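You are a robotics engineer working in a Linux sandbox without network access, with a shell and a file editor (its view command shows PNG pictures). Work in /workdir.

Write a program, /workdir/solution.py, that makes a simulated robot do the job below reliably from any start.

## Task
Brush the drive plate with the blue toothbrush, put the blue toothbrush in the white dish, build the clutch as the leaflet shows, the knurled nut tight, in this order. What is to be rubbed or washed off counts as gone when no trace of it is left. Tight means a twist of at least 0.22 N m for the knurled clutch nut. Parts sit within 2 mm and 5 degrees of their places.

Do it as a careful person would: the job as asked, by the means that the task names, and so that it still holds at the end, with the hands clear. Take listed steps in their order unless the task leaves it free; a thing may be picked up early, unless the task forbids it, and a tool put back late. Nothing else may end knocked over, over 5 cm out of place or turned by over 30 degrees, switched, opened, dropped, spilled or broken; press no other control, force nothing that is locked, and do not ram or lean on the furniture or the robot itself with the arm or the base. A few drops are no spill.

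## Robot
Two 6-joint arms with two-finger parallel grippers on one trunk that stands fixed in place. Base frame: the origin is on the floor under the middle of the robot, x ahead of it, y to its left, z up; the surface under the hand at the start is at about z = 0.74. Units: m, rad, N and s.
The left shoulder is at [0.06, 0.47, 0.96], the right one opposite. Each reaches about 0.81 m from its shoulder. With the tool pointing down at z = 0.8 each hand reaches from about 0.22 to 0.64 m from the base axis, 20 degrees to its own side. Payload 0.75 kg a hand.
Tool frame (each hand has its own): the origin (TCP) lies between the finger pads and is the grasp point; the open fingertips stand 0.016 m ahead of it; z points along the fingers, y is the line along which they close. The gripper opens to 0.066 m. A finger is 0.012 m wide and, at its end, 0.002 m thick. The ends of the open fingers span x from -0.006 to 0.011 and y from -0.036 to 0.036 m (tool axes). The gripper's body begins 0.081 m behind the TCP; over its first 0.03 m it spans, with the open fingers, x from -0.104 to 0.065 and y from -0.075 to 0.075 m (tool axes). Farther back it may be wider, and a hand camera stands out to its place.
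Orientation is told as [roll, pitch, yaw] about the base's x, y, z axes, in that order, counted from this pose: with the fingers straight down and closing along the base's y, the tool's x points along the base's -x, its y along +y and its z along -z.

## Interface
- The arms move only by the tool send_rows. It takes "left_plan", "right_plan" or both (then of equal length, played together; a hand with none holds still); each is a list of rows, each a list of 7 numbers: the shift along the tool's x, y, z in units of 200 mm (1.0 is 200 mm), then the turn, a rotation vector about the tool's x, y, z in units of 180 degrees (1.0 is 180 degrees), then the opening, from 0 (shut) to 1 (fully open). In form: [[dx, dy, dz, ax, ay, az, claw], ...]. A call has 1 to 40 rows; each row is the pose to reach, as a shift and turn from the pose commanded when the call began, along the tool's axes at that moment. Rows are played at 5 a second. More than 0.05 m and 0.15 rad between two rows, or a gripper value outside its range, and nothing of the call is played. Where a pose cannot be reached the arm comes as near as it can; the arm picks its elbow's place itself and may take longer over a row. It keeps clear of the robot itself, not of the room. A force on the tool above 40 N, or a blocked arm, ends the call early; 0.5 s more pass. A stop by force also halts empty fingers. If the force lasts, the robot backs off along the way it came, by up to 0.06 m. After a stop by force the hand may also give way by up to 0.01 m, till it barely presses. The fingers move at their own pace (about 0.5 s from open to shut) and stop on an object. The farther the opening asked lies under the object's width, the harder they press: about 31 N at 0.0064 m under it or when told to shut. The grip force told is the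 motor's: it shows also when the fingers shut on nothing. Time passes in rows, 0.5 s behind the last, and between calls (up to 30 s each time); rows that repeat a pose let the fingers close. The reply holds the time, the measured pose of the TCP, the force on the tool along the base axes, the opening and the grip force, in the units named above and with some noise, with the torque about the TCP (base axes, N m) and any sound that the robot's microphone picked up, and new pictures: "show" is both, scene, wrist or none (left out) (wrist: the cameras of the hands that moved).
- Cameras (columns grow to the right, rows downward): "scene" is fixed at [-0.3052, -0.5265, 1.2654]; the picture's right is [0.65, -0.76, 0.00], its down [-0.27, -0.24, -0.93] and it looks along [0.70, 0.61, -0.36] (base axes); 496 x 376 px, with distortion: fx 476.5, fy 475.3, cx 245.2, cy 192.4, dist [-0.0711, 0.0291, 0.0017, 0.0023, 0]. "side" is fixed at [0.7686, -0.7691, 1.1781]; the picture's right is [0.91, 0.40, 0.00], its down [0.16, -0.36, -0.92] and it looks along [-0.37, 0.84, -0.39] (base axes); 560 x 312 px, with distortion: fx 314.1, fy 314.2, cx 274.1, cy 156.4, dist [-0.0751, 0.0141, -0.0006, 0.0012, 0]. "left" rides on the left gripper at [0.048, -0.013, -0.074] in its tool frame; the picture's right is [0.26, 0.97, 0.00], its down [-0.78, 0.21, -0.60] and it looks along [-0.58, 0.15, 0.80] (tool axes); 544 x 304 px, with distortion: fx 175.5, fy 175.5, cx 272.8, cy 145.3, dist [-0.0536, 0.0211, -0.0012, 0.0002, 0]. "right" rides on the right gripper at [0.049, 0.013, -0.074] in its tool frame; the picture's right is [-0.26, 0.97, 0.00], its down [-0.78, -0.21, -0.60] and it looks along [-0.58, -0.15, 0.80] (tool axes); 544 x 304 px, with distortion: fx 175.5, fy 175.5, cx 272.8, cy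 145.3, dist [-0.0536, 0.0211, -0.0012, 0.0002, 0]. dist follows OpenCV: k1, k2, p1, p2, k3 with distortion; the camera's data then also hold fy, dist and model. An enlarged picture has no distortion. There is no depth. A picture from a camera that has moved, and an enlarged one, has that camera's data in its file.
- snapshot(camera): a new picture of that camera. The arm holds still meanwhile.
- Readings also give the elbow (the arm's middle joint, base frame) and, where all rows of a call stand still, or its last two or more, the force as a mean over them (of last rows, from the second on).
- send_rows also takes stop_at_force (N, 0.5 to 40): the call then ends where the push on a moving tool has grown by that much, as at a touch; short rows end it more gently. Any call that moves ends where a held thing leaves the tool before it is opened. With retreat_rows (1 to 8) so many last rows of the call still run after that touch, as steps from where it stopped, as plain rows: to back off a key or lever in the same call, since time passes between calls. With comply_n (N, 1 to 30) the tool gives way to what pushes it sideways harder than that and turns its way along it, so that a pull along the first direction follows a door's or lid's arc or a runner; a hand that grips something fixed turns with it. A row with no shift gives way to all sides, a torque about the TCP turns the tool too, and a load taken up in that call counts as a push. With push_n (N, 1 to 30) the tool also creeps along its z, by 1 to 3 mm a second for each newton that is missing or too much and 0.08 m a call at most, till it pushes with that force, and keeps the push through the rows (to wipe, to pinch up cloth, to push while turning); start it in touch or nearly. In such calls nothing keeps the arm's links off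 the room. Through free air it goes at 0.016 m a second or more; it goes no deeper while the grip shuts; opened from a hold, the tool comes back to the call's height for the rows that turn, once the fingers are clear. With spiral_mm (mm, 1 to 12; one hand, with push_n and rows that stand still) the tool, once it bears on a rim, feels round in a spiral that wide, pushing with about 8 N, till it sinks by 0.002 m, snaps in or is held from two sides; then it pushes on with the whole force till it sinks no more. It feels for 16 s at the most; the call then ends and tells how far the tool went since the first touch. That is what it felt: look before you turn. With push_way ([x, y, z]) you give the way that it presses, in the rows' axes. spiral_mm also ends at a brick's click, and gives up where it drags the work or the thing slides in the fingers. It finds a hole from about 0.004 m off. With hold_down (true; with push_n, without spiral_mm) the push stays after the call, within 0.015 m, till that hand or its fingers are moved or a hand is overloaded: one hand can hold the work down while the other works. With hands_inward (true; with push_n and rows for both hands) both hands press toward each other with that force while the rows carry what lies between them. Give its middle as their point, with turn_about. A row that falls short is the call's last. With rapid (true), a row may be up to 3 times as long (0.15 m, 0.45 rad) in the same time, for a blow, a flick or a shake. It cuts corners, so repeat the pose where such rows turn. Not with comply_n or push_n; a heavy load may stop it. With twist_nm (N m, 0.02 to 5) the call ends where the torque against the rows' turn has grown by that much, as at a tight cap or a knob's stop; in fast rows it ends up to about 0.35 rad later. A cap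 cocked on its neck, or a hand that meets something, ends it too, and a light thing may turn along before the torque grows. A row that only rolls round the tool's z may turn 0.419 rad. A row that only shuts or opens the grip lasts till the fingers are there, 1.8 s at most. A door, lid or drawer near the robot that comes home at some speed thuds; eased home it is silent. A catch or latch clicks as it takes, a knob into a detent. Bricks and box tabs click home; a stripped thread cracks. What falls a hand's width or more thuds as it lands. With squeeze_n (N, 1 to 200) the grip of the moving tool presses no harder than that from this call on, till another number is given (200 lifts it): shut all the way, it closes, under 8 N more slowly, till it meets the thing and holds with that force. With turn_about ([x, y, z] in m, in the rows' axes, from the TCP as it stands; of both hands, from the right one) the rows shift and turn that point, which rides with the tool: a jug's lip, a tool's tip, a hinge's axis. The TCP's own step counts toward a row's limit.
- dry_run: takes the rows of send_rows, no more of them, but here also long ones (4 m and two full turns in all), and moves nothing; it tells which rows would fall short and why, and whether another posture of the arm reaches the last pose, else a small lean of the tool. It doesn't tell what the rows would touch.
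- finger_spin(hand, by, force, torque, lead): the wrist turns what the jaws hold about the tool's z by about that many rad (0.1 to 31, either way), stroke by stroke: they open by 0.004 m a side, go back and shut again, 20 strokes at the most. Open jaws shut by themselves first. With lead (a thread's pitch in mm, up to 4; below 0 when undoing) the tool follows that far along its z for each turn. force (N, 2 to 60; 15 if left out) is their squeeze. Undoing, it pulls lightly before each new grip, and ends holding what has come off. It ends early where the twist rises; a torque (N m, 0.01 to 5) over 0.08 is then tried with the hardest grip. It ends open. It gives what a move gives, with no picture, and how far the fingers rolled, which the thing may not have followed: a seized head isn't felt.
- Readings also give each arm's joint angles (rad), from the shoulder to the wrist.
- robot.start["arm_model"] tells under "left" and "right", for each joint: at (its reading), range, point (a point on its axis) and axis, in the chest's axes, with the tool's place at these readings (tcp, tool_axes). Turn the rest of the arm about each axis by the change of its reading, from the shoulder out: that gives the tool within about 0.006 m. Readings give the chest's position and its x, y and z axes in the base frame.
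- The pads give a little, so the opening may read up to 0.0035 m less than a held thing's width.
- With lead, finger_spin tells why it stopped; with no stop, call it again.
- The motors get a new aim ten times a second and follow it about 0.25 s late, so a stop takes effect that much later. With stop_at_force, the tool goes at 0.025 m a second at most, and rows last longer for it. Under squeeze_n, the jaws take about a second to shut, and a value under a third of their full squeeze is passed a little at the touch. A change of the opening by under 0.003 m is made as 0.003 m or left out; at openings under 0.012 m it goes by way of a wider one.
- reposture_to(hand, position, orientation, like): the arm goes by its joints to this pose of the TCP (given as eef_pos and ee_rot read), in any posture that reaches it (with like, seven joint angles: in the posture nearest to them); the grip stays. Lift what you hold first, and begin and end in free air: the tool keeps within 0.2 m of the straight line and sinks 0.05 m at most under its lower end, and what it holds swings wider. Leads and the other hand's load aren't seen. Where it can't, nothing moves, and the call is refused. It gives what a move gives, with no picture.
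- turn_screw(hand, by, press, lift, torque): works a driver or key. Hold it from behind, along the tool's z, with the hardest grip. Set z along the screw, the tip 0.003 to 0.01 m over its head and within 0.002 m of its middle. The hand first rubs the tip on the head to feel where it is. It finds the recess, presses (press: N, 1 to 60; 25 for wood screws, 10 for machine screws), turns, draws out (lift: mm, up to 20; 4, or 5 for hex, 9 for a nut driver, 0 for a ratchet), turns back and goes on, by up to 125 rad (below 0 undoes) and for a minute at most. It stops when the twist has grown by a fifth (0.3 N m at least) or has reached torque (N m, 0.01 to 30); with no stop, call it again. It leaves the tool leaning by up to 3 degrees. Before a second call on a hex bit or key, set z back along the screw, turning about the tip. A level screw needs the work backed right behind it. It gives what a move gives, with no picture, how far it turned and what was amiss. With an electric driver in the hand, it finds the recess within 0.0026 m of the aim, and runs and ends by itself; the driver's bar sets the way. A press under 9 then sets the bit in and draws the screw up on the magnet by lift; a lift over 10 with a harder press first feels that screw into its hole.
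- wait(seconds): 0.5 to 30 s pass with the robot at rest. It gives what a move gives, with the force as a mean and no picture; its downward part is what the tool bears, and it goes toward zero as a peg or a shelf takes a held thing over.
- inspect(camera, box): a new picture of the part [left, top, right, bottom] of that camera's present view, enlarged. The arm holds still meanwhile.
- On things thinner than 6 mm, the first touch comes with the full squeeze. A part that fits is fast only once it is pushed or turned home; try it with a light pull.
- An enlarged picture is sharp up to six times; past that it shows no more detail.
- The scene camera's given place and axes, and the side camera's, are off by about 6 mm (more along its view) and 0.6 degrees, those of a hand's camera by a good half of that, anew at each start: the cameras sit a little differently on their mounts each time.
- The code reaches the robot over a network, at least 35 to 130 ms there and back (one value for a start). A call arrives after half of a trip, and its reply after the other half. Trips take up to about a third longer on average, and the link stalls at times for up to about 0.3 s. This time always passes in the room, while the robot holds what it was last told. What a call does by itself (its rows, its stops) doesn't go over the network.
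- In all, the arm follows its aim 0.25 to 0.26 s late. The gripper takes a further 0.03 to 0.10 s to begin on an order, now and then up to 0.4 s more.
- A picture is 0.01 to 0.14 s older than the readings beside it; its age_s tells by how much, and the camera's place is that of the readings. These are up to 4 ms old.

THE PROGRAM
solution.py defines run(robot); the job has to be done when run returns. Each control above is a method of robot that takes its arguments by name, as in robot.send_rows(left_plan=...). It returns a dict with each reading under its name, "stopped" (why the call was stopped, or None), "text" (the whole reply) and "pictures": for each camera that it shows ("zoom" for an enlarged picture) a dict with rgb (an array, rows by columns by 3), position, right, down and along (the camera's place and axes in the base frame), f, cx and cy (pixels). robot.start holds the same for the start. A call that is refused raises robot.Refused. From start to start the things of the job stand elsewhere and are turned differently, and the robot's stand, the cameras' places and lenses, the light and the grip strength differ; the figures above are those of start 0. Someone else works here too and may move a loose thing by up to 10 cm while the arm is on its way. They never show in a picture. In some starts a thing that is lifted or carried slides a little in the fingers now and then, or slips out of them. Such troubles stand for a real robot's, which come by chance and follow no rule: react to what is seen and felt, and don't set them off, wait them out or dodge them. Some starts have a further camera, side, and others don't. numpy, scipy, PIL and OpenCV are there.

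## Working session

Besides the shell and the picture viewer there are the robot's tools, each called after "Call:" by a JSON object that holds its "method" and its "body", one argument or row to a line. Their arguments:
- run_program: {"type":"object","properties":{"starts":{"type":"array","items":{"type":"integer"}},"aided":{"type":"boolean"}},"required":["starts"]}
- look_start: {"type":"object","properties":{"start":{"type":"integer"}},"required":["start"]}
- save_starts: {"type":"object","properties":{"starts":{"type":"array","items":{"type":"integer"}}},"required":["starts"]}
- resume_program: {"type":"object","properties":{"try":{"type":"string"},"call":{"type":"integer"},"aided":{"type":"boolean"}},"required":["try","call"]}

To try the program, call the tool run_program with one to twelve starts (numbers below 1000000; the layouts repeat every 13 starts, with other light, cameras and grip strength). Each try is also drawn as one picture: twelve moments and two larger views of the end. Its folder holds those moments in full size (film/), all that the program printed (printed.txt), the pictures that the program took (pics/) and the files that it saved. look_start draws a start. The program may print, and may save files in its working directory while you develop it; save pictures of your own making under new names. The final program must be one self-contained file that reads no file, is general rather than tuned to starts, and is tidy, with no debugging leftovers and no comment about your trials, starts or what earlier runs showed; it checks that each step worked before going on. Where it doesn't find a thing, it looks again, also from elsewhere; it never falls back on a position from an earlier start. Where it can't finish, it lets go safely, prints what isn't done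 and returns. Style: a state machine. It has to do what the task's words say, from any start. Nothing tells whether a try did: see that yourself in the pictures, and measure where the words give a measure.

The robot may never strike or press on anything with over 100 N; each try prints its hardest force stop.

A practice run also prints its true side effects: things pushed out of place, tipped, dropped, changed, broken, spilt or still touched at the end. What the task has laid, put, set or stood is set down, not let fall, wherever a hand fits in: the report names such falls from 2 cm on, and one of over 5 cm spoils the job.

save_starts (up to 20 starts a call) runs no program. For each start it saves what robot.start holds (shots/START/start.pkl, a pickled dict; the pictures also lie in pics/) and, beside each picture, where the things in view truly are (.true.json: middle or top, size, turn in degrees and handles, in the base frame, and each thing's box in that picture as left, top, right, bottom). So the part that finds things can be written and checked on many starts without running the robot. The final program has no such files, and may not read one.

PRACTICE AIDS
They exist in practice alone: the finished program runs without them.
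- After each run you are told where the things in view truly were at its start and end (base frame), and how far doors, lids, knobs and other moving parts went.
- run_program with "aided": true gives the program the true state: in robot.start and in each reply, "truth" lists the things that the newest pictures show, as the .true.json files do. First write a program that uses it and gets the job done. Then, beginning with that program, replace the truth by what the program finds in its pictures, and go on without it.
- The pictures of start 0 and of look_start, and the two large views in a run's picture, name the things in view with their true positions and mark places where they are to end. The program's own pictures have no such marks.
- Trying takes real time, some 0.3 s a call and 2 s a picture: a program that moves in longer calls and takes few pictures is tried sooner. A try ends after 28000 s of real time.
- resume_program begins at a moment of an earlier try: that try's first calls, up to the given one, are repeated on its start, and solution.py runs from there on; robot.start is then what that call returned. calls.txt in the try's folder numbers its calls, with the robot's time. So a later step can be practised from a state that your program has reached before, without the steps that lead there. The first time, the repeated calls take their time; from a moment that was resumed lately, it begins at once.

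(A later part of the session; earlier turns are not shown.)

```bash
cd /workdir && cat src/h_map.py src/i_a_world.py src/i_b_chart.py
```

```text
# ----------------------------------------------------------------------------- self-calibration

class Spot:
    """Where a part lies flat and at rest: x, y and yaw are found, z is known."""

    def __init__(self, T, z):
        self.place, self.z = np.array([T[0, 3], T[1, 3], yaw_of(T)]), z

    @property
    def T(self):
        return flat(self.place[0], self.place[1], self.z, self.place[2])


class Calibration:
    """Finds an arm's errors and the parts' places together, from all that its camera has seen."""

    JOINT_NOISE = np.array([0.03, 0.03, 0.04, 0.1, 0.1, 0.1]) * DEG

    def __init__(self, arm):
        self.arm, self.spots, self.sightings = arm, [], []
        self.count = len(arm.errors)
        self.weight, self.mean = np.diag(arm.ERROR_SPREAD ** -2), np.zeros(self.count)
        self.solve()

    def columns(self, spot):
        return self.count + 3 * self.spots.index(spot) + np.arange(3)

    def add_mount(self, fit):
        """Take in a fit of the fingers, which gives the tool's pose in the camera."""
        back = carry(inv(fit.T))
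        information = loosened(back.T @ fit.information @ back, scatter(0.1 * MM, 0.1 * DEG))
        weight = self.weight[11:, 11:]
        measured = step_of(inv(self.arm.told_mount) @ inv(fit.T))
        self.mean[11:] = np.linalg.solve(weight + information, weight @ self.mean[11:] + information @ measured)
        weight += information
        self.solve()

    def noise(self, by_joint, camera, T):
        """The scatter of a part's pose, in its own frame, that no calibration takes away."""
        by_joint = carry(inv(T)) @ by_joint * self.JOINT_NOISE
        depth = np.r_[(inv(T) @ camera)[:3, 3] * 0.003, 0, 0, 0]
        return by_joint @ by_joint.T + np.outer(depth, depth) + scatter(0.15 * MM, 0.1 * DEG)

    def doubt(self, view, T, spot=None):
        """The covariance, in its own frame, of a part's pose as foretold for a picture."""
        camera, by_joint, by_error = self.arm.camera_at(view.q)
        jacobian, columns = -carry(inv(T)) @ by_error, np.arange(self.count)
        if spot in self.spots:
            jacobian, columns = np.c_[jacobian, self.by_place(T)], np.r_[columns, self.columns(spot)]
        return (jacobian @ self.covariance[np.ix_(columns, columns)] @ jacobian.T
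                + self.noise(by_joint, camera, T))

    @staticmethod
    def by_place(T):
        jacobian = np.zeros((6, 3))
        jacobian[:3, :2], jacobian[5, 2] = T[:2, :3].T, 1.0
        return jacobian

    def add(self, view, spot, fit):
        if spot not in self.spots:
            self.spots.append(spot)
        camera, by_joint, _ = self.arm.camera_at(view.q)
        self.sightings.append((view.q, spot, fit.T, loosened(fit.information, self.noise(by_joint, camera, spot.T))))
        self.solve()

    def swing(self, angle):
        """Turn all about the arm's first joint, which an arm cannot tell from its own pictures."""
        foot = self.arm.chain.shoulder
        turn = pose(foot, rot(UP * angle)) @ pose(-foot)
        for errors in (self.arm.errors, self.mean):
            errors[0] += angle * np.sign(self.arm.chain.axes[0, 2])
        for spot in self.spots:
            spot.place = Spot(turn @ spot.T, spot.z).place
        self.solve()
        return turn

    def solve(self):
        arm, own = self.arm, np.arange(self.count)
        size = self.count + 3 * len(self.spots)
        for _ in range(5):
            normal, pull = np.eye(size) * 25.0, np.zeros(size)
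            normal[np.ix_(own, own)] += self.weight
            pull[own] += self.weight @ (self.mean - arm.errors)
            for q, spot, seen, information in self.sightings:
                camera, _, by_error = arm.camera_at(q)
                T = spot.T
                miss = step_of(inv(camera @ seen) @ T)
                jacobian = np.c_[-carry(inv(T)) @ by_error, self.by_place(T)]
                weighted = jacobian.T @ information / np.sqrt(1 + miss @ information @ miss / 16)
                columns = np.r_[own, self.columns(spot)]
                normal[np.ix_(columns, columns)] += weighted @ jacobian
                pull[columns] -= weighted @ miss
            self.covariance = np.linalg.inv(normal)
            step = self.covariance @ pull
            arm.errors += step[own]
            for spot in self.spots:
                spot.place += step[self.columns(spot)]
            if np.abs(step).max() < 3e-4:
                break


def scatter(shift, turn):
    """The covariance of a pose that is in doubt by this much along and about its axes."""
    return np.diag(np.r_[np.broadcast_to(shift, 3), np.broadcast_to(turn, 3)] ** 2)


def loosened(information, noise):
    """The information that is left when noise with this covariance is added."""
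    return information @ np.linalg.inv(np.eye(6) + noise @ information)


# ----------------------------------------------------------------------------- what lies where

class Thing:
    """Something on the table, where it was last seen."""

    def __init__(self, kind, T, level=TABLE):
        self.kind, self.T = kind, T
        self.level = level          # the height that it lies flat on, if that is known
        self.spot = None            # its place in the calibration, for as long as it stays put
        self.rest = None            # what it lies on, if not on the table
        self.known = False          # it has been seen from close by
        self.moves = 0              # how often it has been moved to a handier place
        self.fitted = False

    @property
    def middle(self):
        return move(self.T, UP * self.kind.height / 2)

    @property
    def points(self):
        return move(self.T, self.kind.points)

    @property
    def lying(self):
        return tilt_of(self.T) > 45 * DEG

    @property
    def landmark(self):
        return self.kind in LANDMARKS and self.level is not None and not self.fitted

    def sits_in(self, seat):
        off = inv(seat) @ self.T
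        return length(off[:2, 3]) < 2 * MM and abs(off[2, 3]) + 0.5 * self.kind.radius * tilt_of(off) < 2.3 * MM

    def spread(self, doubt, turn):
        """The covariance, in its own frame, of its pose if it may be this far off along the table."""
        rise, tilt = (0, 0) if self.level is not None else (max(doubt / 2, 2 * MM), max(10 * doubt, 2 * DEG))
        back = carry(pose(axes=self.T[:3, :3].T))
        return back @ scatter([doubt, doubt, rise], [tilt, tilt, turn]) @ back.T

    def postures(self, bearing):
        """The other ways in which the thing may lie at its place, with their levels."""
        ground = flat(*self.T[:3, 3], yaw_of(self.T))
        if self.kind is BRUSH:
            return [] if self.known else [(self.T @ flat(0, 0, 0, np.pi), self.level)]
        if self.kind is SPRING:
            on_side = pose((-SPRING.height / 2, 0, SPRING.radius), rot([0, np.pi / 2, 0]))
            return [(flat(*self.T[:3, 3], bearing + yaw) @ on_side, self.level)
                    for yaw in np.arange(100, 270, 20) * DEG if not self.known]
        if self.kind in (*DISCS, PLATE, COVER, NUT):
            ground[2, 3] = max(ground[2, 3], TABLE + 0.2 * self.kind.radius)
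            return [(ground @ pose(axes=rot(lean)), None) for lean in np.r_[[[0, 0, 0]], polar(0.2, spokes(6))]]
        return []


AWKWARD = 8                 # the cost of a pose that is taken only for want of a better one


class World:
    """The things that are known, and the room that they leave."""

    CARRY = 45 * MM             # nothing travels lower than this over the table

    def __init__(self):
        self.things = []
        self.ground = np.zeros((0, 2))      # points where things were found, so that there is table

    def all(self, kind):
        return [thing for thing in self.things if thing.kind is kind]

    def one(self, kind):
        return self.all(kind)[0]

    def add(self, thing):
        """Enter a thing, and its rest unless that is known already."""
        if thing.rest:
            known = [rest for rest in self.all(thing.rest.kind) if length(rest.middle - thing.rest.middle) < 0.04]
            self.things += [] if known else [thing.rest]
            thing.rest = (known or [thing.rest])[0]
        self.things.append(thing)

    def vacancy(self, kind, place):
        """How believable it is, from 0 to 1, that one more such thing lies at a place."""
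        belief = 1.0
        for thing in self.things:
            if thing.kind is LEAFLET:
                belief *= (place - thing.T[:2, 3]) @ unit(thing.T[:2, 0]) < 0
            elif thing.kind is kind:
                belief *= length(place - thing.middle[:2]) > kind.radius + 8 * MM
            elif thing.kind is not DISC_REST and within(thing.points, place):
                belief = min(belief, 0.5)
        return belief

    def clearance(self, points, ignore=(), enough=20 * MM):
        """How far the nearest of the points is from the table, the robot's platform or any thing."""
        low, high = points.min(0), points.max(0)
        least = min(enough, low[2] - TABLE)
        if low[0] < PLATFORM[0] + least:
            least = min(least, np.max(points[:, ::2] - PLATFORM, 1).min())
        for thing in self.things:
            kind, place = thing.kind, thing.T[:3, 3]
            if thing not in ignore and length(place - place.clip(low, high)) < kind.reach + least:
                local = (points - place) @ thing.T[:3, :3]
                near = local[np.all(np.abs(local - kind.box[0]) < kind.box[1] + max(least, 0.0), 1)]
                least = min(least, kind.shape.distance(near).min()) if len(near) else least
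        return least

    def lift(self, points):
        """How much higher the points have to be to pass over everything."""
        lift = max(0.0, TABLE + self.CARRY - points[:, 2].min())
        while lift < 0.2 and self.clearance(points + UP * lift) < 20 * MM:
            lift += 8 * MM
        return lift

    def drop(self, thing):
        """Let a thing fall straight down, on whatever is under its rim."""
        thing.T, thing.known = flat(*thing.T[:3, 3], yaw_of(thing.T)), False
        rim = thing.kind.points[np.any(thing.kind.points[:, :2], 1)]
        while (room := self.clearance(move(thing.T, rim), [thing])) > 2 * MM:
            thing.T = shifted(thing.T, -UP * room)
        if thing.kind in (SPRING, NUT) and thing.T[2, 3] < TABLE + 3 * MM:
            thing.T[2, 3] = thing.level = TABLE

    def crowding(self, T, width, thing):
        """How tight a pose is for the hand that is at a thing; infinite if it does not fit.
        At a disc, the fingertips come right down on what lies below."""
        points = move(T, finger_points(width)) + UP * (4 if thing.kind in DISCS else 0.5) * MM
        fingers = self.clearance(points, [thing], 4 * MM)
        room = self.clearance(move(T, BODY)) if fingers > 0 else 0.0
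        if room < 1 * MM:
            return np.inf
        return 2 * (1 - fingers / (4 * MM)) ** 2 + 2 * (1 - room / (20 * MM)) ** 2 + AWKWARD * (room < 6 * MM)

    def free_spots(self, thing, shoulders, prop=None):
        """Places with room for a thing, the best for arms with these shoulders first.
        With a prop, they are those at which the thing overlaps its rim."""
        taken = np.vstack([other.points[:, :2] for other in self.things if other not in (thing, prop)])
        outline = outline_of(self.ground)
        spots = np.mgrid[0.2:0.8:0.01, -0.6:0.7:0.01].reshape(2, -1).T
        if prop:
            spots = (prop.middle + polar(95 * MM, spokes(48)))[:, :2]
        spots = spots[[cv2.pointPolygonTest(outline, tuple(spot.tolist()), False) > 0 for spot in spots]]
        room = cKDTree(taken).query(spots)[0] - thing.kind.radius
        far = np.max([np.linalg.norm(spots - shoulder[:2], axis=1) for shoulder in shoulders], 0)
        cost = 4 * (1 - room / 0.035).clip(0) ** 2 + ((far - 0.5) / 0.1).clip(0) ** 2
        chosen = []
        for index in np.argsort(cost):
            if room[index] > 4 * MM and all(length(spots[index] - spot[:2]) > 0.025 for spot in chosen):
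                chosen.append(np.r_[spots[index], TABLE])
            if len(chosen) == 6:
                break
        return chosen


def outline_of(points):
    return cv2.convexHull(points[:, :2].astype(np.float32))


def within(points, place):
    """Whether a place lies within the outline of some points, seen from above."""
    return cv2.pointPolygonTest(outline_of(points), tuple(place[:2].tolist()), False) > 0


# ----------------------------------------------------------------------------- finding things

def ramp(value, low, high):
    return np.clip((value - low) / (high - low), 0, 1).astype(np.float32)


class Chart:
    """The table from above, put together from pictures as it looks at one height."""

    CELL = 1.5 * MM
    GRID = np.stack(np.meshgrid(np.arange(0.15, 0.88, CELL), np.arange(-0.55, 0.8, CELL), indexing="ij"), -1)

    def __init__(self, shots, height):
        ground = np.dstack([self.GRID, np.full(self.GRID.shape[:2], TABLE + height)])
        total, weight = np.zeros(ground.shape), np.zeros(ground.shape[:2])
        for hand, view in shots:
            points = move(inv(hand.camera(view)), ground)
            pixels = view.pixels(points)
            seen = view.open_at(pixels) & (points[..., 2] > 0.05)
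            colour = np.log(view.sample(pixels, view.rgb).astype(np.float32) + 6)
            if not seen.any():
                continue
            share = seen * (0.3 / np.linalg.norm(points, axis=2)) ** 4
            total = total + (colour - np.median(colour[share > 0.2 * share.max()], 0)) * share[..., None]
            weight = weight + share
        image = (total / (weight[..., None] + 1e-9)).astype(np.float32)
        red, green, blue = np.moveaxis(image, 2, 0)
        self.white = ramp(image.min(2), 0.25, 0.45)
        self.slate = ramp(blue - red, 0.15, 0.4)
        self.blue = ramp(blue - green, 0.25, 0.5)
        self.green = ramp(green - np.maximum(red, blue), 0.1, 0.35)
        self.orange = ramp(red - blue, 0.35, 0.65)
        slope = (cv2.Sobel(image, cv2.CV_32F, 0, 1) + 1j * cv2.Sobel(image, cv2.CV_32F, 1, 0)) / 8
        whole = cv2.erode((weight > 0).astype(np.uint8), np.ones((3, 3)))
        self.edges = whole * np.sum(slope ** 2, 2) / (np.sum(np.abs(slope) ** 2, 2) + 0.05 ** 2)

    def window(self, reach):
        """The places round a cell, in mm and as complex numbers."""
        ticks = np.arange(-int(reach * MM / self.CELL), int(reach * MM / self.CELL) + 1) * self.CELL / MM
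        return ticks[:, None] + 1j * ticks

    @staticmethod
    def mean(layer, weights):
        return cv2.filter2D(layer.astype(np.float32), -1, weights.astype(np.float32), borderType=cv2.BORDER_CONSTANT)

    def rim(self, radius, width=1.5):
        """How much of a circle of this radius (mm) round each cell is an edge."""
        at = self.window(radius + 3 * width)
        band = np.exp(-0.5 * ((np.abs(at) - radius) / width) ** 2)
        band = band / band.sum() * np.exp(2j * np.angle(at))
        return (self.mean(self.edges.real, band.real) + self.mean(self.edges.imag, band.imag)).clip(0)

    def ring(self, layer, inner, outer):
        radius = np.abs(self.window(outer))
        inside = (radius >= inner) & (radius <= outer)
        return self.mean(layer, inside / inside.sum())

    def box(self, layer, half, border, yaw):
        """By how much more a box shows of a colour than its border does."""
        at = self.window(np.hypot(*half) + 2 * border) * np.exp(-1j * yaw)
        beyond = np.maximum(np.abs(at.real) - half[0], np.abs(at.imag) - half[1])
        inside, round_it = beyond < 0, (beyond > 3) & (beyond < 3 + border)
        return self.mean(layer, inside / inside.sum() - round_it / round_it.sum())

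    def foot(self, yaw):
        """How well the lower edge of the white leaflet runs through each cell."""
        at = self.window(240) * np.exp(-1j * yaw)
        strip = (np.abs(at.real) < 12) & (np.abs(at.imag) < 210)
        return self.mean(self.white, 2 * strip * np.sign(at.real) / strip.sum())

    def likeness(self, kind, yaw):
        """How much each cell looks like the middle of such a thing, from 0 to 1."""
        if kind is JIG:
            return 1.5 * self.ring(self.slate, 50, 80) - 2 * self.ring(np.maximum(self.slate, self.white), 110, 130)
        if kind is PLATE:
            return np.maximum(self.rim(56.85) - self.rim(48), 1.5 * self.rim(40, 9))
        if kind in DISCS:
            lining = self.ring(self.orange, 34, 46)
            return (np.sqrt(self.rim(49.7) * self.rim(30.5)) - self.rim(40)) * (
                lining if kind is FRICTION else 1 - lining)
        if kind is COVER:
            return np.sqrt(self.rim(46.5) * (self.rim(20.6) + self.rim(14.2)) / 2) - self.rim(35)
        if kind is NUT:
            brass = self.ring(self.orange, 9, 15) - self.ring(self.orange, 23, 29)
            return np.sqrt(self.rim(17.5) * self.rim(6.2)) + 0.3 * brass - self.rim(26)
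        if kind is SPRING:
            return self.ring(self.green, 0, 7) - 2 * self.ring(self.green, 18, 26)
        if kind is BRUSH:
            return self.box(self.blue, (93, 6), 9, yaw)
        return self.box(self.white, (116, 46), 15, yaw) if kind is DISH else self.foot(yaw)

    def candidates(self, kind):
        """The likely places of such things, as (likeness, place, yaw)."""
        yaws = {BRUSH: np.arange(-90, 90, 4), DISH: np.arange(-90, 90, 6), LEAFLET: np.arange(-24, 25, 2)}
        yaws = np.array(yaws.get(kind, [0])) * DEG
        maps = np.array([self.likeness(kind, yaw) for yaw in yaws])
        best, found = maps.max(0), []
        while len(found) < 24 and best.max() > 0.1:
            cell = np.unravel_index(np.argmax(best), best.shape)
            found.append((float(best[cell]), self.GRID[cell], yaws[np.argmax(maps[:, cell[0], cell[1]])]))
            best[np.linalg.norm(self.GRID - self.GRID[cell], axis=2) < kind.radius + 8 * MM] = 0
        return found

    def rest_under(self, place):
        """The wooden rest whose crossbar shows in the bore of a disc, if there is one."""
        at = (self.GRID - place) @ [1, 1j] / MM
        wood, at = self.orange[np.abs(at) < 23], at[np.abs(at) < 23]
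        yaws = np.arange(0, 180, 2) * DEG
        bars = [np.abs((at * np.exp(-1j * yaw)).real) < 10 for yaw in yaws]
        contrast = [wood[bar].mean() - wood[~bar].mean() for bar in bars]
        return Thing(DISC_REST, flat(*place, TABLE, yaws[np.argmax(contrast)])) if max(contrast) > 0.15 else None

    def things(self, kind, world):
        """The things of a kind that the chart shows and the world does not hold, the likeliest first."""
        found = [(likeness * world.vacancy(kind, place), place, yaw) for likeness, place, yaw in self.candidates(kind)]
        things = []
        for likeness, place, yaw in sorted(found, key=lambda item: -item[0]):
            if likeness > STOCK[kind][1]:
                rest = self.rest_under(place) if kind in DISCS else None
                level = TABLE + (REST if rest else 0)
                lean = pose(axes=rot([0, 25 * DEG * (kind is LEAFLET), 0]))
                things.append(Thing(kind, flat(*place, level, yaw) @ lean, level))
                things[-1].rest = rest
        return things


# What is to be found, the plainest first: the height of the chart that shows it, and its least likeness.
STOCK = {JIG: (16 * MM, 0.4), LEAFLET: (4 * MM, 0.5), DISH: (16 * MM, 0.55), BRUSH: (16 * MM, 0.3),
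         FRICTION: (16 * MM, 0.22), STEEL: (16 * MM, 0.25), COVER: (4 * MM, 0.25), PLATE: (4 * MM, 0.2),
         NUT: (16 * MM, 0.25), SPRING: (16 * MM, 0.3)}


def browning(view, T):
    """How much browner than the table each sixteenth of the drive plate's face is; nan where hidden."""
    angles = spokes(128, FIRST_SECTOR + np.pi / 128)[:, None]

    def tint(points):
        pixels = view.pixels(move(T, points))
        colour = view.sample(pixels, view.rgb).astype(float)
        hidden = PLATE.shape.hides(points.reshape(-1, 3) + UP * 3 * MM, inv(T)[:3, 3], 2 * MM)
        in_hole = np.linalg.norm(points[:, :, None, :2] - HOLES[:, :2], axis=3).min(2) < 8.5 * MM
        shown = view.open_at(pixels) & (colour.max(2) < 248) & ~hidden.reshape(in_hole.shape) & ~in_hole
        return np.ma.array(np.log((colour[..., 0] + 3) / (colour[..., 2] + 3)), mask=~shown)

    face = tint(polar(np.arange(28, 54, 2) * MM, angles, FACE)).reshape(16, -1)
    table = np.ma.median(tint(polar(np.arange(68, 84, 2) * MM, angles)))
    return np.where(face.count(1) > 20, np.ma.filled(np.ma.median(face, 1) - table, np.nan), np.nan)


FIRST_SECTOR = -4 * DEG
CLEAN = 0.185               # bare steel is no browner than this
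```

```bash
cd /workdir && cat src/j_plan.py src/l_team.py
```

```text
# ----------------------------------------------------------------------------- grips

class Grip:
    """A way to hold a part: the tool's pose in the part's frame, and the openings for it."""

    def __init__(self, T, width, gap, cost=0.0, slack=1 * MM, flush=False):
        self.T, self.width, self.opening = T, width, min(width + 2 * gap, OPENING)
        self.cost = cost
        self.slack = slack          # by how much its height may be off
        self.flush = flush          # the fingertips stand on what the part lies on


def pinch(middle, heading, tilt, low):
    """The tool's pose that has the pads' middle line at a point, and their ends at height low."""
    pad = finger_corners(0.0, 1)[[0, 1, 5, 4]] @ leaning(0, tilt).T
    pad[:, 2] += (lift := low - pad[:, 2].min())
    across = [a[0] + (b[0] - a[0]) * (middle[2] - a[2]) / (b[2] - a[2])
              for a, b in zip(pad, np.roll(pad, -1, 0)) if (a[2] - middle[2]) * (b[2] - middle[2]) < 0]
    return flat(middle[0], middle[1], 0, heading) @ pose((-np.mean(across), 0, lift), leaning(0, tilt))


TILTS = np.array([0, 10, 18, 25, 30, 35, 40, 45, 50]) * DEG
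HEADINGS = spokes(24)

# For the round parts: width, room beside each finger, slack, and the choices of the fingertips'
# height, the height of the hold and their cost.
ROUND_GRIPS = {PLATE: (28.4, 9, 3, [(18, 28, 0)]), COVER: (40, 9, 1.5, [(5, 9, 0)]),
               NUT: (35, 9, 1.5, [(3.5, 9, 0)]), SPRING: (10.4, 8, 1.8, [(11, 17, 0), (15, 19, 1)])}
# For the discs: the inner and outer radius of the wall, at the tabs or teeth and between them.
WALL_GRIPS = {FRICTION: [(30.8, 54.45), (30.8, 49.45)], STEEL: [(26.65, 50), (30.35, 50)]}


def grips_for(thing):
    """All the ways to take a thing as it lies, the best first."""
    if thing.lying and thing.kind is SPRING:
        hold = move(thing.T, UP * 15 * MM) - UP * SPRING.radius
        ground = inv(thing.T) @ flat(*hold, np.arctan2(thing.T[1, 2], thing.T[0, 2]) + np.pi)
        return [Grip(ground @ pinch((0, 0, SPRING.radius), 0, tilt, 1.5 * MM), 10.4 * MM, 8 * MM)
                for tilt in np.arange(35, 60, 5) * DEG]
    return usual_grips(thing.kind)


@cache
def usual_grips(kind):
    if kind is BRUSH:
        grips = [Grip(pinch(BRUSH_HOLD, 0, tilt, 11 * MM), 12 * MM, 10 * MM, tilt ** 2, 1.3 * MM) for tilt in TILTS[:6]]
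    elif kind in DISCS:
        grips = wall_grips(kind)
    else:
        width, gap, slack, holds = ROUND_GRIPS[kind]
        grips = [Grip(pinch((0, 0, hold * MM), heading, tilt, low * MM), width * MM, gap * MM,
                      cost + 2 * tilt ** 2, slack * MM)
                 for low, hold, cost in holds for tilt in TILTS for heading in HEADINGS]
    return sorted(grips, key=lambda grip: grip.cost)


def wall_grips(kind):
    """A disc is too wide for the hand, so it is taken by its wall: one finger goes into its bore.
    The hold is sure only where the fingertips reach below the disc or stand square on the ground.
    At a tooth, only a well slanted finger keeps clear of the jig's stud."""
    below = max(1.2 * MM, 4 * MM - kind.height)
    for index, angle in enumerate(spokes(2 * round(2 * np.pi / kind.shape.period))):
        inner, outer = np.array(WALL_GRIPS[kind][index % 2]) * MM
        middle = polar((inner + outer) / 2, angle, kind.height / 2)
        for heading, tilt in product((angle + np.pi / 2, angle - np.pi / 2), TILTS):
            cost = 3 * (index % 2) + 2 * tilt ** 2 + 1.5 * (inner < 28 * MM and tilt < 33 * DEG)
            yield Grip(pinch(middle, heading, tilt, -below), outer - inner, 5.5 * MM, cost)
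            yield Grip(pinch(middle, heading, tilt, 0), outer - inner, 5.5 * MM,
                       cost + 4 + AWKWARD * min(2.0, tilt / TILTS[1]), flush=True)


BRUSH_HOLD = np.array([67, 0, 17.5]) * MM       # over the bristles, so that they settle flat on the work
BRISTLES = np.array([67, 0, 5.3]) * MM
SCRUBBING = pose(axes=rot([0, -3.2 * DEG, 0])) @ pose(-BRISTLES)    # the brush, from the middle of the bristles
BRISTLE_RIM = np.array([(x, y, 0) for x in (-22, -11, 0, 11, 22) for y in (-6, 6)]) * MM
# The choices for a brush stroke: its radius on the plate, its angle off the wanted one, half its
# length, and the brush's turn from the arm's direction.
STROKES = np.array(list(product((34, 38, 42, 47, 52), (0, -12, 12, -24, 24), (16, 12, 9),
                                range(-135, 136, 15)))) * [MM, DEG, MM, DEG]


class Planner:
    """Chooses grips, places and strokes that the arms can reach and that leave room for the hand."""

    def __init__(self, world):
        self.world = world
        self.failed = []            # poses of the tool at which a taking went wrong

    def cost(self, arm, T, width, rise, thing):
        """The cost of a pose of the tool that is come down on from a height. A stretched arm lands less surely."""
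        cost = arm.strain(T)
        if cost < np.inf:
            cost += 0.3 * arm.strain(shifted(T, UP * rise)) + max(0.0, (arm.chain.stretch(T) - 0.545) / 0.025) ** 2
        if cost < np.inf:
            cost += self.world.crowding(T, width, thing)
        return cost

    def taking(self, arm, thing, grip):
        T = thing.T @ grip.T
        cost = grip.cost + self.cost(arm, T, grip.opening, 30 * MM, thing)
        if cost < np.inf and thing.kind in DISCS:
            tips = np.r_[finger_points(grip.opening, 12 * MM), finger_points(grip.width, 12 * MM)]
            room = self.world.clearance(move(T, tips) + UP * 2.5 * MM * grip.flush, [thing], 3 * MM)
            cost += (2 - room / (1.5 * MM)) ** 2 if room > 0.5 * MM else np.inf
        return cost + sum(2 for other in self.failed if length(step_of(inv(T) @ other) / ALIKE) < 1)

    def taking_later(self, arm, thing):
        """The least cost of taking a thing once the clutch stands on the jig."""
        self.world.things.append(Thing(CLUTCH, self.world.one(JIG).T))
        cost = self.best(arm, thing, lambda grip: (0.0, None))[2]
        self.world.things.pop()
        return cost

    def placing(self, arm, thing, places, rise=30 * MM):
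        """A function that tells for a grip on the thing the least cost of the places, and that place."""
        @cache
        def cost(numbers, width):
            return self.cost(arm, np.reshape(numbers, (4, 4)), width + 5 * MM, rise, thing)

        return cache(lambda grip: min(((cost(tuple((place @ grip.T).round(5).ravel()), grip.width), place)
                                       for place in places), key=lambda option: option[0], default=(np.inf, None)))

    def best(self, arm, thing, placing, limit=np.inf):
        """The best grip on a thing for placing it, the place, and their cost, if that is below the limit."""
        best = None, None, np.inf
        for grip in grips_for(thing):
            if grip.cost >= limit:
                break
            if grip.cost + arm.strain(thing.T @ grip.T) < limit and grip.cost + placing(grip)[0] < limit:
                cost = self.taking(arm, thing, grip) + placing(grip)[0]
                if cost < limit:
                    best, limit = (grip, placing(grip)[1], cost), cost
        return best

    def place_for(self, hand, places, rise):
        """The best of the places for the thing as it lies in the hand; None if none will do."""
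        costs = [self.cost(hand, place @ hand.grasp, hand.width + 5 * MM, rise, hand.held) for place in places]
        return places[int(np.argmin(costs))] if min(costs, default=np.inf) < np.inf else None

    def stands(self, thing, shoulders):
        """The poses in which a thing may be put by. A disc may also lean on the drive plate's rim,
        which leaves room for the fingertips beneath it."""
        stands = [flat(*spot) for spot in self.world.free_spots(thing, shoulders)]
        for plate in self.world.all(PLATE) if thing.kind in DISCS else []:
            for spot in self.world.free_spots(thing, shoulders, plate):
                stands.append(pose(spot + UP * 50 * MM * LEAN, rot(unit(np.cross(plate.middle - spot, UP)) * LEAN)))
        return stands

    def shift(self, hand, thing, user, onward, limit=np.inf):
        """The grip and the place with which a hand best puts a part ready for its user, and their cost.
        onward(part, limit) tells the cost of the work that is to follow."""
        best, period = (None, None, np.inf), thing.kind.shape.period or HEADINGS[1]
        least = self.best(hand, thing, lambda grip: (0.0, None), limit)[2]
        for stand, first in product(self.stands(thing, [hand.chain.shoulder, user.chain.shoulder]),
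                                    np.arange(0, period - 0.01, max(HEADINGS[1], period / 12))):
            if least >= limit:
                break
            places = [stand @ flat(0, 0, 0, yaw) for yaw in spokes(round(2 * np.pi / period), first)]
            self.world.things.remove(thing)
            later = onward(Thing(thing.kind, places[0]), limit - least)
            self.world.things.append(thing)
            if later < limit - least:
                placing = self.placing(hand, thing, [shifted(place, UP * MM) for place in places])
                grip, place, cost = self.best(hand, thing, placing, limit - later)
                if grip:
                    best, limit = (grip, shifted(place, -UP * MM), later + cost), later + cost - 0.1
        return best

    def rubbing(self, hand, plate, grasp):
        """The cost of a brush stroke on each eighth of the plate's place, from the arm's far side on."""
        home = hand.bearing(plate.middle) - yaw_of(plate.T)
        return np.array([self.stroke(hand, plate, home + angle, grasp)[2] for angle in spokes(8, np.pi / 8)])

    def stroke(self, hand, plate, angle, grasp):
        """The tool's pose in the middle of a brush stroke near an angle on the plate, half its length,
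        and its cost. Strokes swing about the shoulder, whose lag then tells how hard the bristles bear."""
        radius, off, half, aside = STROKES.T
        middle = move(plate.T, polar(radius, angle + off, FACE))
        home = np.arctan2(*(middle - hand.chain.shoulder).T[1::-1])
        way = polar(half, home + np.pi / 2)
        points = np.r_[finger_points(14 * MM), move(inv(grasp), BRUSH.points)]

        def from_hub(points):
            """How far from the plate's axis points that ride with the bristles come, in each stroke."""
            passed = ((middle - plate.middle)[:, None] + way[:, None] * [[-1], [0], [1]]) @ [[1], [1j], [0]]
            return np.abs(passed + np.exp(1j * (home + aside))[:, None, None] * (points @ [1, 1j, 0]))

        riding, swept = move(SCRUBBING @ grasp, points), from_hub(BRISTLE_RIM)
        costs = (off / 0.3) ** 2 + (16 * MM - half) / (10 * MM) + (swept.max((1, 2)) - 54 * MM).clip(0) / (12 * MM)
        costs[swept.min((1, 2)) < 20.5 * MM] = np.inf
        costs[from_hub(riding[riding[:, 2] < PLATE.height]).min((1, 2)) < 18 * MM] = np.inf
        ignore, best = [plate] + self.world.all(BRUSH), (None, 0.0, AWKWARD)
        for k in np.argsort(costs):
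            if costs[k] >= best[2]:
                break
            T = flat(*middle[k], home[k] + aside[k]) @ SCRUBBING @ grasp
            cost = costs[k] + hand.strain(T)
            if cost < best[2]:
                passed = np.vstack([move(T, points) + side * way[k] for side in (-1, 1)] + [move(T, BODY)])
                if self.world.clearance(passed + UP * 5 * MM, ignore) > 8 * MM:
                    best = T, half[k], cost
        return best

    def turns(self, hand, nut):
        """The grip on the nut that allows the longest turns, and the yaws from and to which it turns."""
        home, options = hand.bearing(nut.middle), []
        for tilt in TILTS:
            grasp, ends = pinch((0, 0, 9 * MM), 0, tilt, 3.5 * MM), []
            for way in (5 * DEG, -5 * DEG):
                yaw = home
                while abs(yaw - home) < 2.3 and self.cost(hand, flat(*nut.T[:3, 3], yaw + way) @ grasp,
                                                          NUT_OPENING, 10 * MM, nut) < 6:
                    yaw += way
                ends.append(yaw)
            options.append((ends[0] - ends[1] - tilt, grasp, *ends))
        return max(options, key=lambda option: option[0])[1:]


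ALIKE = np.repeat([10 * MM, 0.3], 3)        # poses that differ by less count as the same
NUT_OPENING = 46 * MM
LEAN = 4.3 * DEG            # of a disc that lies on the drive plate's rim


# ----------------------------------------------------------------------------- both hands

ROWS = (0.33, 0.5, 0.67)
SCANS = {"left": [(x, y) for y, way in ((0.56, 1), (0.27, -1), (-0.02, 1)) for x in ROWS[::way]],
         "right": [(x, y) for y, way in ((-0.33, 1), (-0.04, -1)) for x in ROWS[::way]]}
FIELD = np.array([[0.11, 0.2, 0], [0.11, -0.2, 0], [-0.11, 0.17, 0], [-0.11, -0.17, 0]])


class Team:
    """Both hands, of which one at a time is out over the table, and their search for things."""

    def __init__(self, robot):
        self.world = World()
        self.planner = Planner(self.world)
        self.left, self.right = self.hands = [Hand(robot, name, self.world) for name in ("left", "right")]
        self.out = self.right

    def use(self, hand):
        if self.out is not hand:
            self.out.park()
            self.out = hand
        return hand

    def scan(self, hand, places=None, shift=(0, 0)):
        """Pictures from high over some places, or else over the hand's whole side of the table."""
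        self.use(hand)
        points = [np.r_[np.add(place[:2], shift), TABLE] for place in (SCANS[hand.name] if places is None else places)]
        return [(hand, hand.picture(point + FIELD)) for point in points
                if hand.view(point, 0.34, -0.8 * hand.bearing(point), 0.15)]

    def take_stock(self, shots):
        """Enter what the pictures show of the things that are still missing; True if none is left."""
        charts = {height: Chart(shots, height) for height in {height for height, _ in STOCK.values()}}
        for kind, (height, _) in STOCK.items():
            missing = kind.count - len(self.world.all(kind))
            for thing in charts[height].things(kind, self.world)[:missing] if missing else []:
                self.world.add(thing)
        self.world.ground = np.vstack([thing.points[:, :2] for thing in self.world.things if thing.kind is not LEAFLET])
        return all(len(self.world.all(kind)) == kind.count for kind in STOCK)

    def search(self, kind, hand, near=None):
        """Look for a thing round a place, and then all over the table."""
        other = self.right if hand is self.left else self.left
        rounds = [] if near is None else [(hand, [near]), (hand, near + polar(0.12, spokes(4)))]
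        for scanner, places in rounds + [(hand, None), (other, None)]:
            chart = Chart(self.scan(scanner, places), STOCK[kind][0])
            for thing in chart.things(kind, self.world)[:2]:
                thing.level = None if kind is BRUSH else thing.level
                self.world.add(thing)
                if scanner.recognise(thing):
                    return thing
                self.world.things.remove(thing)
        raise Mishap(f"no {kind.name} is to be found")

    def loose(self, kind):
        """The things of a kind that are not on the jig; they are sought if none is known."""
        things = [thing for thing in self.world.all(kind) if not thing.fitted]
        return things or [self.search(kind, self.out)]

    def find(self, hand, thing):
        """The thing as seen from close by, or the one that is found in its stead."""
        if self.use(hand).recognise(thing):
            return thing
        self.world.things.remove(thing)
        return self.search(thing.kind, hand, thing.middle)

    def align(self, by_left, by_right):
        """Make both arms agree on a point that they have seen."""
        ways = [np.cross(UP, by_left - hand.chain.shoulder)[:2] * sign for hand, sign in zip(self.hands, (1, -1))]
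        angles = np.linalg.solve(np.column_stack(ways), (by_right - by_left)[:2])
        if np.abs(angles).max() > 8 * DEG:
            raise Mishap("the arms do not agree on where the drive plate lies")
        turn, _ = [hand.calibration.swing(angle) for hand, angle in zip(self.hands, angles)]
        for thing in self.world.things:
            thing.T = turn @ thing.T

    def shift(self, thing, user, onward, limit=np.inf):
        """Move a part to where its user can work with it; False if that would cost more than the limit."""
        plans = {hand: self.planner.shift(hand, thing, user, onward, limit) for hand in self.hands if not hand.held}
        hand = min(plans, key=lambda hand: plans[hand][2])
        if plans[hand][2] >= limit:
            if limit == np.inf:
                raise Mishap(f"the {thing.kind.name} is out of reach")
            return False
        if tilt_of(plans[hand][1]) > LEAN / 2:
            self.find(hand, self.world.one(PLATE))
        thing = self.find(hand, thing)
        grip, place, cost = self.planner.shift(hand, thing, user, onward)
        if cost < np.inf:
            self.take(hand, thing, grip)
            hand.set_down(place)
            thing.moves += 1
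        return True

    def take(self, hand, thing, grip):
        self.planner.failed.append(thing.T @ grip.T)
        self.use(hand).take(thing, grip)
        self.planner.failed.pop()

    def put_down(self, hand):
        """Stand the held thing on a free part of the table."""
        spots = self.world.free_spots(hand.held, [hand.chain.shoulder])
        for spot in spots:
            place = self.planner.place_for(hand, [flat(*(spot + UP * MM), yaw) for yaw in HEADINGS], 30 * MM)
            if place is not None:
                return self.use(hand).set_down(shifted(place, -UP * MM))
        raise Mishap(f"there is no room for the {hand.held.kind.name}")
```

```bash
cd /workdir && cat src/k_hand.py
```

```text
# ----------------------------------------------------------------------------- a hand at work

class Mishap(Exception):
    """A step went wrong in a way that a fresh look may mend."""


class Search:
    """Where an opening may be, given the places at which a part has met its rim."""

    GRID = np.stack(np.meshgrid(*[np.arange(-4, 4.01, 0.2)] * 2), -1) * MM

    def __init__(self, window):
        self.window = window
        self.belief = (1 + np.sum(self.GRID ** 2, -1) / MM ** 2) ** -2.0

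    def missed(self, place):
        self.belief *= 1 - 0.85 * np.exp(-np.sum((self.GRID - place) ** 2, -1) / self.window ** 2)

    def best(self):
        chance = cv2.GaussianBlur(self.belief, (0, 0), 0.6 * self.window / (0.2 * MM))
        return np.r_[self.GRID[np.unravel_index(np.argmax(chance), chance.shape)], 0]


class Hand(Arm):
    """An arm at work: it looks at things, takes them and sets them down."""

    def __init__(self, robot, name, world):
        super().__init__(robot, name)
        self.world, self.calibration = world, Calibration(self)
        self.held = None            # the thing in the hand
        self.hold = None            # the grip that was chosen for it
        self.grasp = None           # the tool's pose in that thing's frame, as last seen

    # -- travelling

    def bulk(self):
        """Points on the hand and on what it holds, in the tool frame."""
        points = np.r_[finger_points(max(self.width, self.claw * OPENING)), BODY]
        return np.r_[points, move(inv(self.grasp), self.held.kind.points)] if self.held else points

    def travel(self, T):
        """Go to a pose, as low as is safe but over everything on the way."""
        points = self.bulk()
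        poses = [self.tool_at(q) for q in [self.goal] + self.sweep(self.joints_for(T))]
        lifts = np.pad([self.world.lift(move(P, points)) for P in poses], 1, "edge")
        way = [self.raised(P, lifts[k:k + 3].max()) for k, P in enumerate(poses)]
        route = self.line(way[0], 15 * MM) + [self.joints_for(way[0])] * int(lifts[0] > 10 * MM)
        for start, end in zip(way, way[1:]):
            route += self.line(end, 40 * MM, start)
        route += [route[-1]] * int(lifts[-1] > 10 * MM) + self.line(T, 12 * MM, way[-1])
        self.need(self.send(route + route[-1:], learn=length(route[-1] - self.goal)))

    def need(self, arrived):
        """Raise a mishap if a move was cut short or the held thing has gone."""
        if self.held and (self.width < 0.5 * self.hold.width or self.says("left the tool")):
            lost = self.let_go()
            self.world.drop(lost)
            raise Mishap(f"the {lost.kind.name} slipped out of the hand")
        if not arrived:
            raise Mishap(f"the {self.name} arm was stopped")

    def park(self):
        side = np.sign(self.chain.shoulder[1])
        self.travel(pose(self.chain.shoulder + [0.32 if self.held else 0.24, 0.04 * side, -0.02], leaning(0.15 * side, 0)))

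    def view_pose(self, point, distance, turn=0.0, lean=0.0):
        """A pose from which the camera sees a point behind the fingers."""
        home, points = self.bearing(point), self.bulk()
        for farther in (0, 0.03, 0.06):
            for angle in sorted(np.arange(-0.3, 1.1, 0.05), key=lambda angle: abs(angle - lean)):
                R = rot(polar(angle, home - np.pi / 2)) @ leaning(home + turn, 0)
                ray = unit(R @ [-0.3, self.mount[1, 3] * (40 if self.held else -5), 1.0])
                T = pose(point - ray * (distance + farther) - R @ self.mount[:3, 3], R)
                if self.strain(T) < 4 and self.world.clearance(move(T, points)) >= 20 * MM:
                    return T
        return None

    def view(self, point, distance, turn=0.0, lean=0.0):
        """Go where the camera sees a point; False if there is no such place."""
        self.claw = self.claw if self.held else 1.0
        T = self.view_pose(point, distance, turn, lean)
        if T is not None:
            self.travel(T)
        return T is not None

    # -- looking

    def picture(self, points, margin=0.0, of_held=False):
        """A picture enlarged round points in the room, with the fingers and a brush in them struck out."""
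        points = (points[:, None] + polar(margin, spokes(4))).reshape(-1, 3)
        view = self.look(move(inv(self.tool @ self.mount), points))
        mask_fingers(view, self.width, self.mount)
        if self.held and self.held.kind is BRUSH and not of_held:
            mask(view, move(inv(self.grasp @ self.mount), BRUSH.points))
        return view

    def camera(self, view):
        return self.tool_at(view.q) @ self.mount

    def hiders(self, view, thing):
        """What may hide a thing, with its pose in the camera."""
        back = inv(self.camera(view))
        near = [(other.kind.shape, back @ other.T) for other in self.world.things
                if other is not thing and other.kind.shape.solids
                and length(other.middle - thing.middle) < other.kind.radius + thing.kind.radius + 0.02]
        if self.held and self.held is not thing:
            near.append((self.held.kind.shape, inv(self.grasp @ self.mount)))
        return near

    def learn_mount(self, least):
        """Find how the camera sits on the hand, from the fingers in its pictures.
        False if less than that share of their outline shows."""
        fits = []
        for width in (0.6 * OPENING, OPENING):
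            self.grip(width)
            shape, T = finger_shape(self.width, self.mount), inv(self.mount)
            view = self.look(move(T, shape.rows[:, :3]), 0.3)
            _, found = max((view.match(shape, shifted(T, UP * depth), 0.14 * view.f, blur=1.5)
                            for depth in np.arange(-21, 22, 3) * MM), key=lambda found: found[0])
            fits.append(refine(shape, pose(found[:3, 3], T[:3, :3]), [(view, np.eye(4), [])],
                               scatter(8 * MM, 0.01), 10, T))
            self.note("mount", view, shape, fits[-1])
        if min(fit.share for fit in fits) < least:
            return False
        for fit in fits:
            self.calibration.add_mount(fit)
        return True

    def seek(self, view, thing, doubt, turn):
        """Fit a thing that may be this far off its pose to a picture."""
        spread = self.calibration.doubt(view, thing.T, thing.spot) + thing.spread(doubt, turn)
        return locate(view, thing.kind.shape, inv(self.camera(view)) @ thing.T,
                      spread + scatter(2.5 * MM, DEG) * thing.landmark, self.hiders(view, thing))

    def sight(self, thing, doubt, turn, view=None):
        """Look at a thing that may be this far off its pose, and correct the pose.
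        A landmark also improves the calibration. False if the thing is not there."""
        calibration = self.calibration
        view = view or self.picture(thing.points, 3 * doubt + 3 * MM)
        fit = self.seek(view, thing, doubt, turn)
        self.note("sight", view, thing.kind, fit, thing.T)
        if fit.share < 0.5 or fit.count < 20:
            return False
        if thing.landmark:
            if thing.spot not in calibration.spots:
                thing.spot = Spot(self.camera(view) @ fit.T, thing.level)
            calibration.add(view, thing.spot, fit)
            fit = refine(thing.kind.shape, fit.T, [(view, np.eye(4), self.hiders(view, thing))],
                         calibration.doubt(view, thing.spot.T, thing.spot), 2,
                         inv(self.camera(view)) @ thing.spot.T)
        T = self.camera(view) @ fit.T
        thing.T = T if thing.lying or thing.level is None else flat(*T[:3, 3], yaw_of(T))
        return True

    def recognise(self, thing):
        """Look at a thing from close by, in whichever way it may lie; False if it is not there."""
        if not self.view(thing.middle, 0.12 + 0.8 * min(thing.kind.radius, 0.1)):
            return False
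        view, thing.spot = self.picture(thing.points, 27 * MM), None
        turn = np.pi if thing.kind in LANDMARKS and not thing.known else 8 * DEG
        best = self.seek(view, thing, 8 * MM, turn).share + 0.05, thing.T, thing.level
        for thing.T, thing.level in thing.postures(self.bearing(thing.middle)) if best[0] < 0.8 or not thing.landmark else []:
            share = self.seek(view, thing, 8 * MM, turn).share - 0.07 * (thing.level is None)
            best = (share, thing.T, thing.level) if share > best[0] else best
        _, thing.T, thing.level = best
        if not self.sight(thing, 8 * MM, turn, view):
            return False
        if thing.rest and not thing.rest.known and thing.level:
            self.see_rest(view, thing)
        thing.known = True
        return True

    def see_rest(self, view, disc):
        """Find how the rest under a disc is turned."""
        rest, camera = disc.rest, self.camera(view)
        rest.T = flat(*disc.T[:2, 3], disc.T[2, 3] - REST, yaw_of(rest.T))
        fit = locate(view, rest.kind.shape, inv(camera) @ rest.T,
                     scatter(np.array([2, 2, 0.5]) * MM, np.array([0.3, 0.3, 6]) * DEG), self.hiders(view, rest))
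        self.note("sight", view, rest.kind, fit, rest.T)
        T = camera @ fit.T if fit.share > 0.5 else rest.T
        rest.T, rest.known = flat(*T[:2, 3], TABLE, yaw_of(T)), True

    def note(self, *what):
        pass

    def calibrate(self, thing, distance):
        """Look at a thing from five sides, to find the errors in the arm's readings."""
        seen, doubt, turn = 0, 15 * MM, 5 * DEG
        for aside, lean, scale in ((0, 0, 1.1), (1.2, 0.3, 1), (-1.2, 0.15, 1), (0, 0.6, 1), (-0.3, 0.1, 0.9)):
            if self.view(thing.middle, distance * scale, aside, lean) and self.sight(thing, doubt, turn):
                seen, doubt, turn = seen + 1, 2 * MM, DEG
        return seen >= 4

    def check_hold(self, loose):
        """See how the thing lies in the hand; `loose` widens the search for it."""
        kind, G = self.held.kind, self.grasp
        self.held.T = self.tool @ inv(G)
        view = self.picture(self.held.points, 5 * MM * loose + 3 * MM, of_held=True)
        pads = carry(flat(*move(G, TIP), np.arctan2(-G[0, 1], G[1, 1])))
        turns = np.array([0.4, 1.5, 0.3] if kind is BRUSH else [0.4, 1, 2]) * DEG
        spread = pads @ scatter(np.array([1, 0.3, 0.5]) * MM, turns) @ pads.T
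        fit, wide = (locate(view, kind.shape, inv(G @ self.mount), spread * scale ** 2, self.hiders(view, self.held))
                     for scale in (loose, 6))
        self.note("hold", view, kind, fit, self.held.T, wide)
        if wide.share > max(fit.share + 0.07, 0.55):
            fit = wide
        if fit.share > 0.42 and fit.count > 12:
            self.grasp = inv(self.mount @ fit.T)

    # -- taking and setting down

    def take(self, thing, grip):
        """Come down on a thing, close on it and lift it."""
        self.claw = grip.opening / OPENING
        self.travel(shifted(thing.T @ grip.T, UP * (thing.kind.height + 14 * MM)))
        if not self.sight(thing, 2 * MM, 1.5 * DEG):
            raise Mishap(f"the {thing.kind.name} is not where it was")
        T = thing.T @ grip.T
        self.need(self.poise(shifted(T, UP * 5 * MM), within=1.0 * MM))
        for attempt in range(5):
            self.need(self.stroke(shifted(T, -UP * 1.2 * MM * grip.flush), 9 * MM, not grip.flush))
            miss = self.miss(T)
            self.note("take", miss)
            if length(miss[:2]) < 1.5 * MM and (grip.flush or abs(miss[2]) < grip.slack):
                break
        if not grip.flush:
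            self.ease()
        self.grip(0, 6, squeeze_n=200)
        G = inv(thing.T) @ self.tool
        self.note("closed", self.miss(T))
        if not -4 * MM < self.width - grip.width < 2.5 * MM:
            self.release(grip.opening, 30 * MM)
            raise Mishap(f"the fingers missed the {thing.kind.name}")
        self.held, self.hold = thing, grip
        self.grasp = G @ pose((0, (inv(G) @ grip.T)[1, 3], 0))
        self.world.things.remove(thing)
        self.burden(thing.kind.weight)
        self.need(self.slide(self.raised(T, 35 * MM), 6 * MM))
        self.check_hold(2.5)

    def let_go(self):
        """Give the held thing back to the world, where the hand last had it."""
        thing, self.held = self.held, None
        thing.T, thing.spot, thing.rest, thing.level = self.tool @ inv(self.grasp), None, None, None
        self.world.things.append(thing)
        self.burden(-thing.kind.weight)
        return thing

    def release(self, opening, rise):
        """Open the fingers and draw the hand straight up."""
        if self.held:
            self.let_go()
        self.ease()
        self.grip(opening)
        self.slide(self.raised(self.tool, rise), 6 * MM)

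    def held_miss(self, T):
        """By what the held thing is off from a pose."""
        return (self.tool @ inv(self.grasp))[:3, 3] - T[:3, 3]

    def enter(self, gate, depth, window):
        """Peck the held part that deep past a rim that it meets at the pose `gate`; False if it will not go."""
        search, bias = Search(window), np.zeros(3)
        for _ in range(12):
            aim = search.best()
            self.need(self.stroke(shifted(gate, aim + bias - UP * (depth + 2.7 * MM)) @ self.grasp, depth + 8 * MM))
            miss = self.held_miss(gate)
            self.note("peck", miss, aim, bias)
            if miss[2] < -depth:
                return True
            search.missed(miss[:2])
            bias[:2] = np.clip(bias + 0.5 * (aim - miss), -1.5 * MM, 1.5 * MM)[:2]
        return False

    def settle(self, T):
        """Lower the held part to a pose until it bears; the height by which it stays short."""
        self.need(self.slide(shifted(T, -UP * 1.5 * MM) @ self.grasp, 3 * MM))
        for beyond in (3.5 * MM, 5.5 * MM):
            if self.held_miss(T)[2] > 1.5 * MM:
                self.need(self.slide(shifted(T, -UP * beyond) @ self.grasp, 3 * MM))
        self.note("settle", self.held_miss(T))
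        return self.held_miss(T)[2]

    def set_down(self, place):
        """Stand the held thing in a place and let go of it."""
        thing = self.held
        self.travel(shifted(place, UP * 20 * MM) @ self.grasp)
        self.check_hold(1.5)
        low = max(0.0, -move(self.grasp, finger_points(self.width))[:, 2].min())
        self.need(self.poise(shifted(place, UP * (low + 5 * MM)) @ self.grasp, within=1.5 * MM))
        self.need(self.stroke(shifted(place, UP * (low - 0.7 * MM)) @ self.grasp, 8 * MM))
        self.note("set", self.held_miss(place))
        self.release(self.width + 10 * MM, 40 * MM)
        thing.T = flat(*thing.T[:2, 3], place[2, 3], yaw_of(thing.T) - yaw_of(place)) @ pose(axes=place[:3, :3])
        thing.level = TABLE if tilt_of(place) < DEG else None
```

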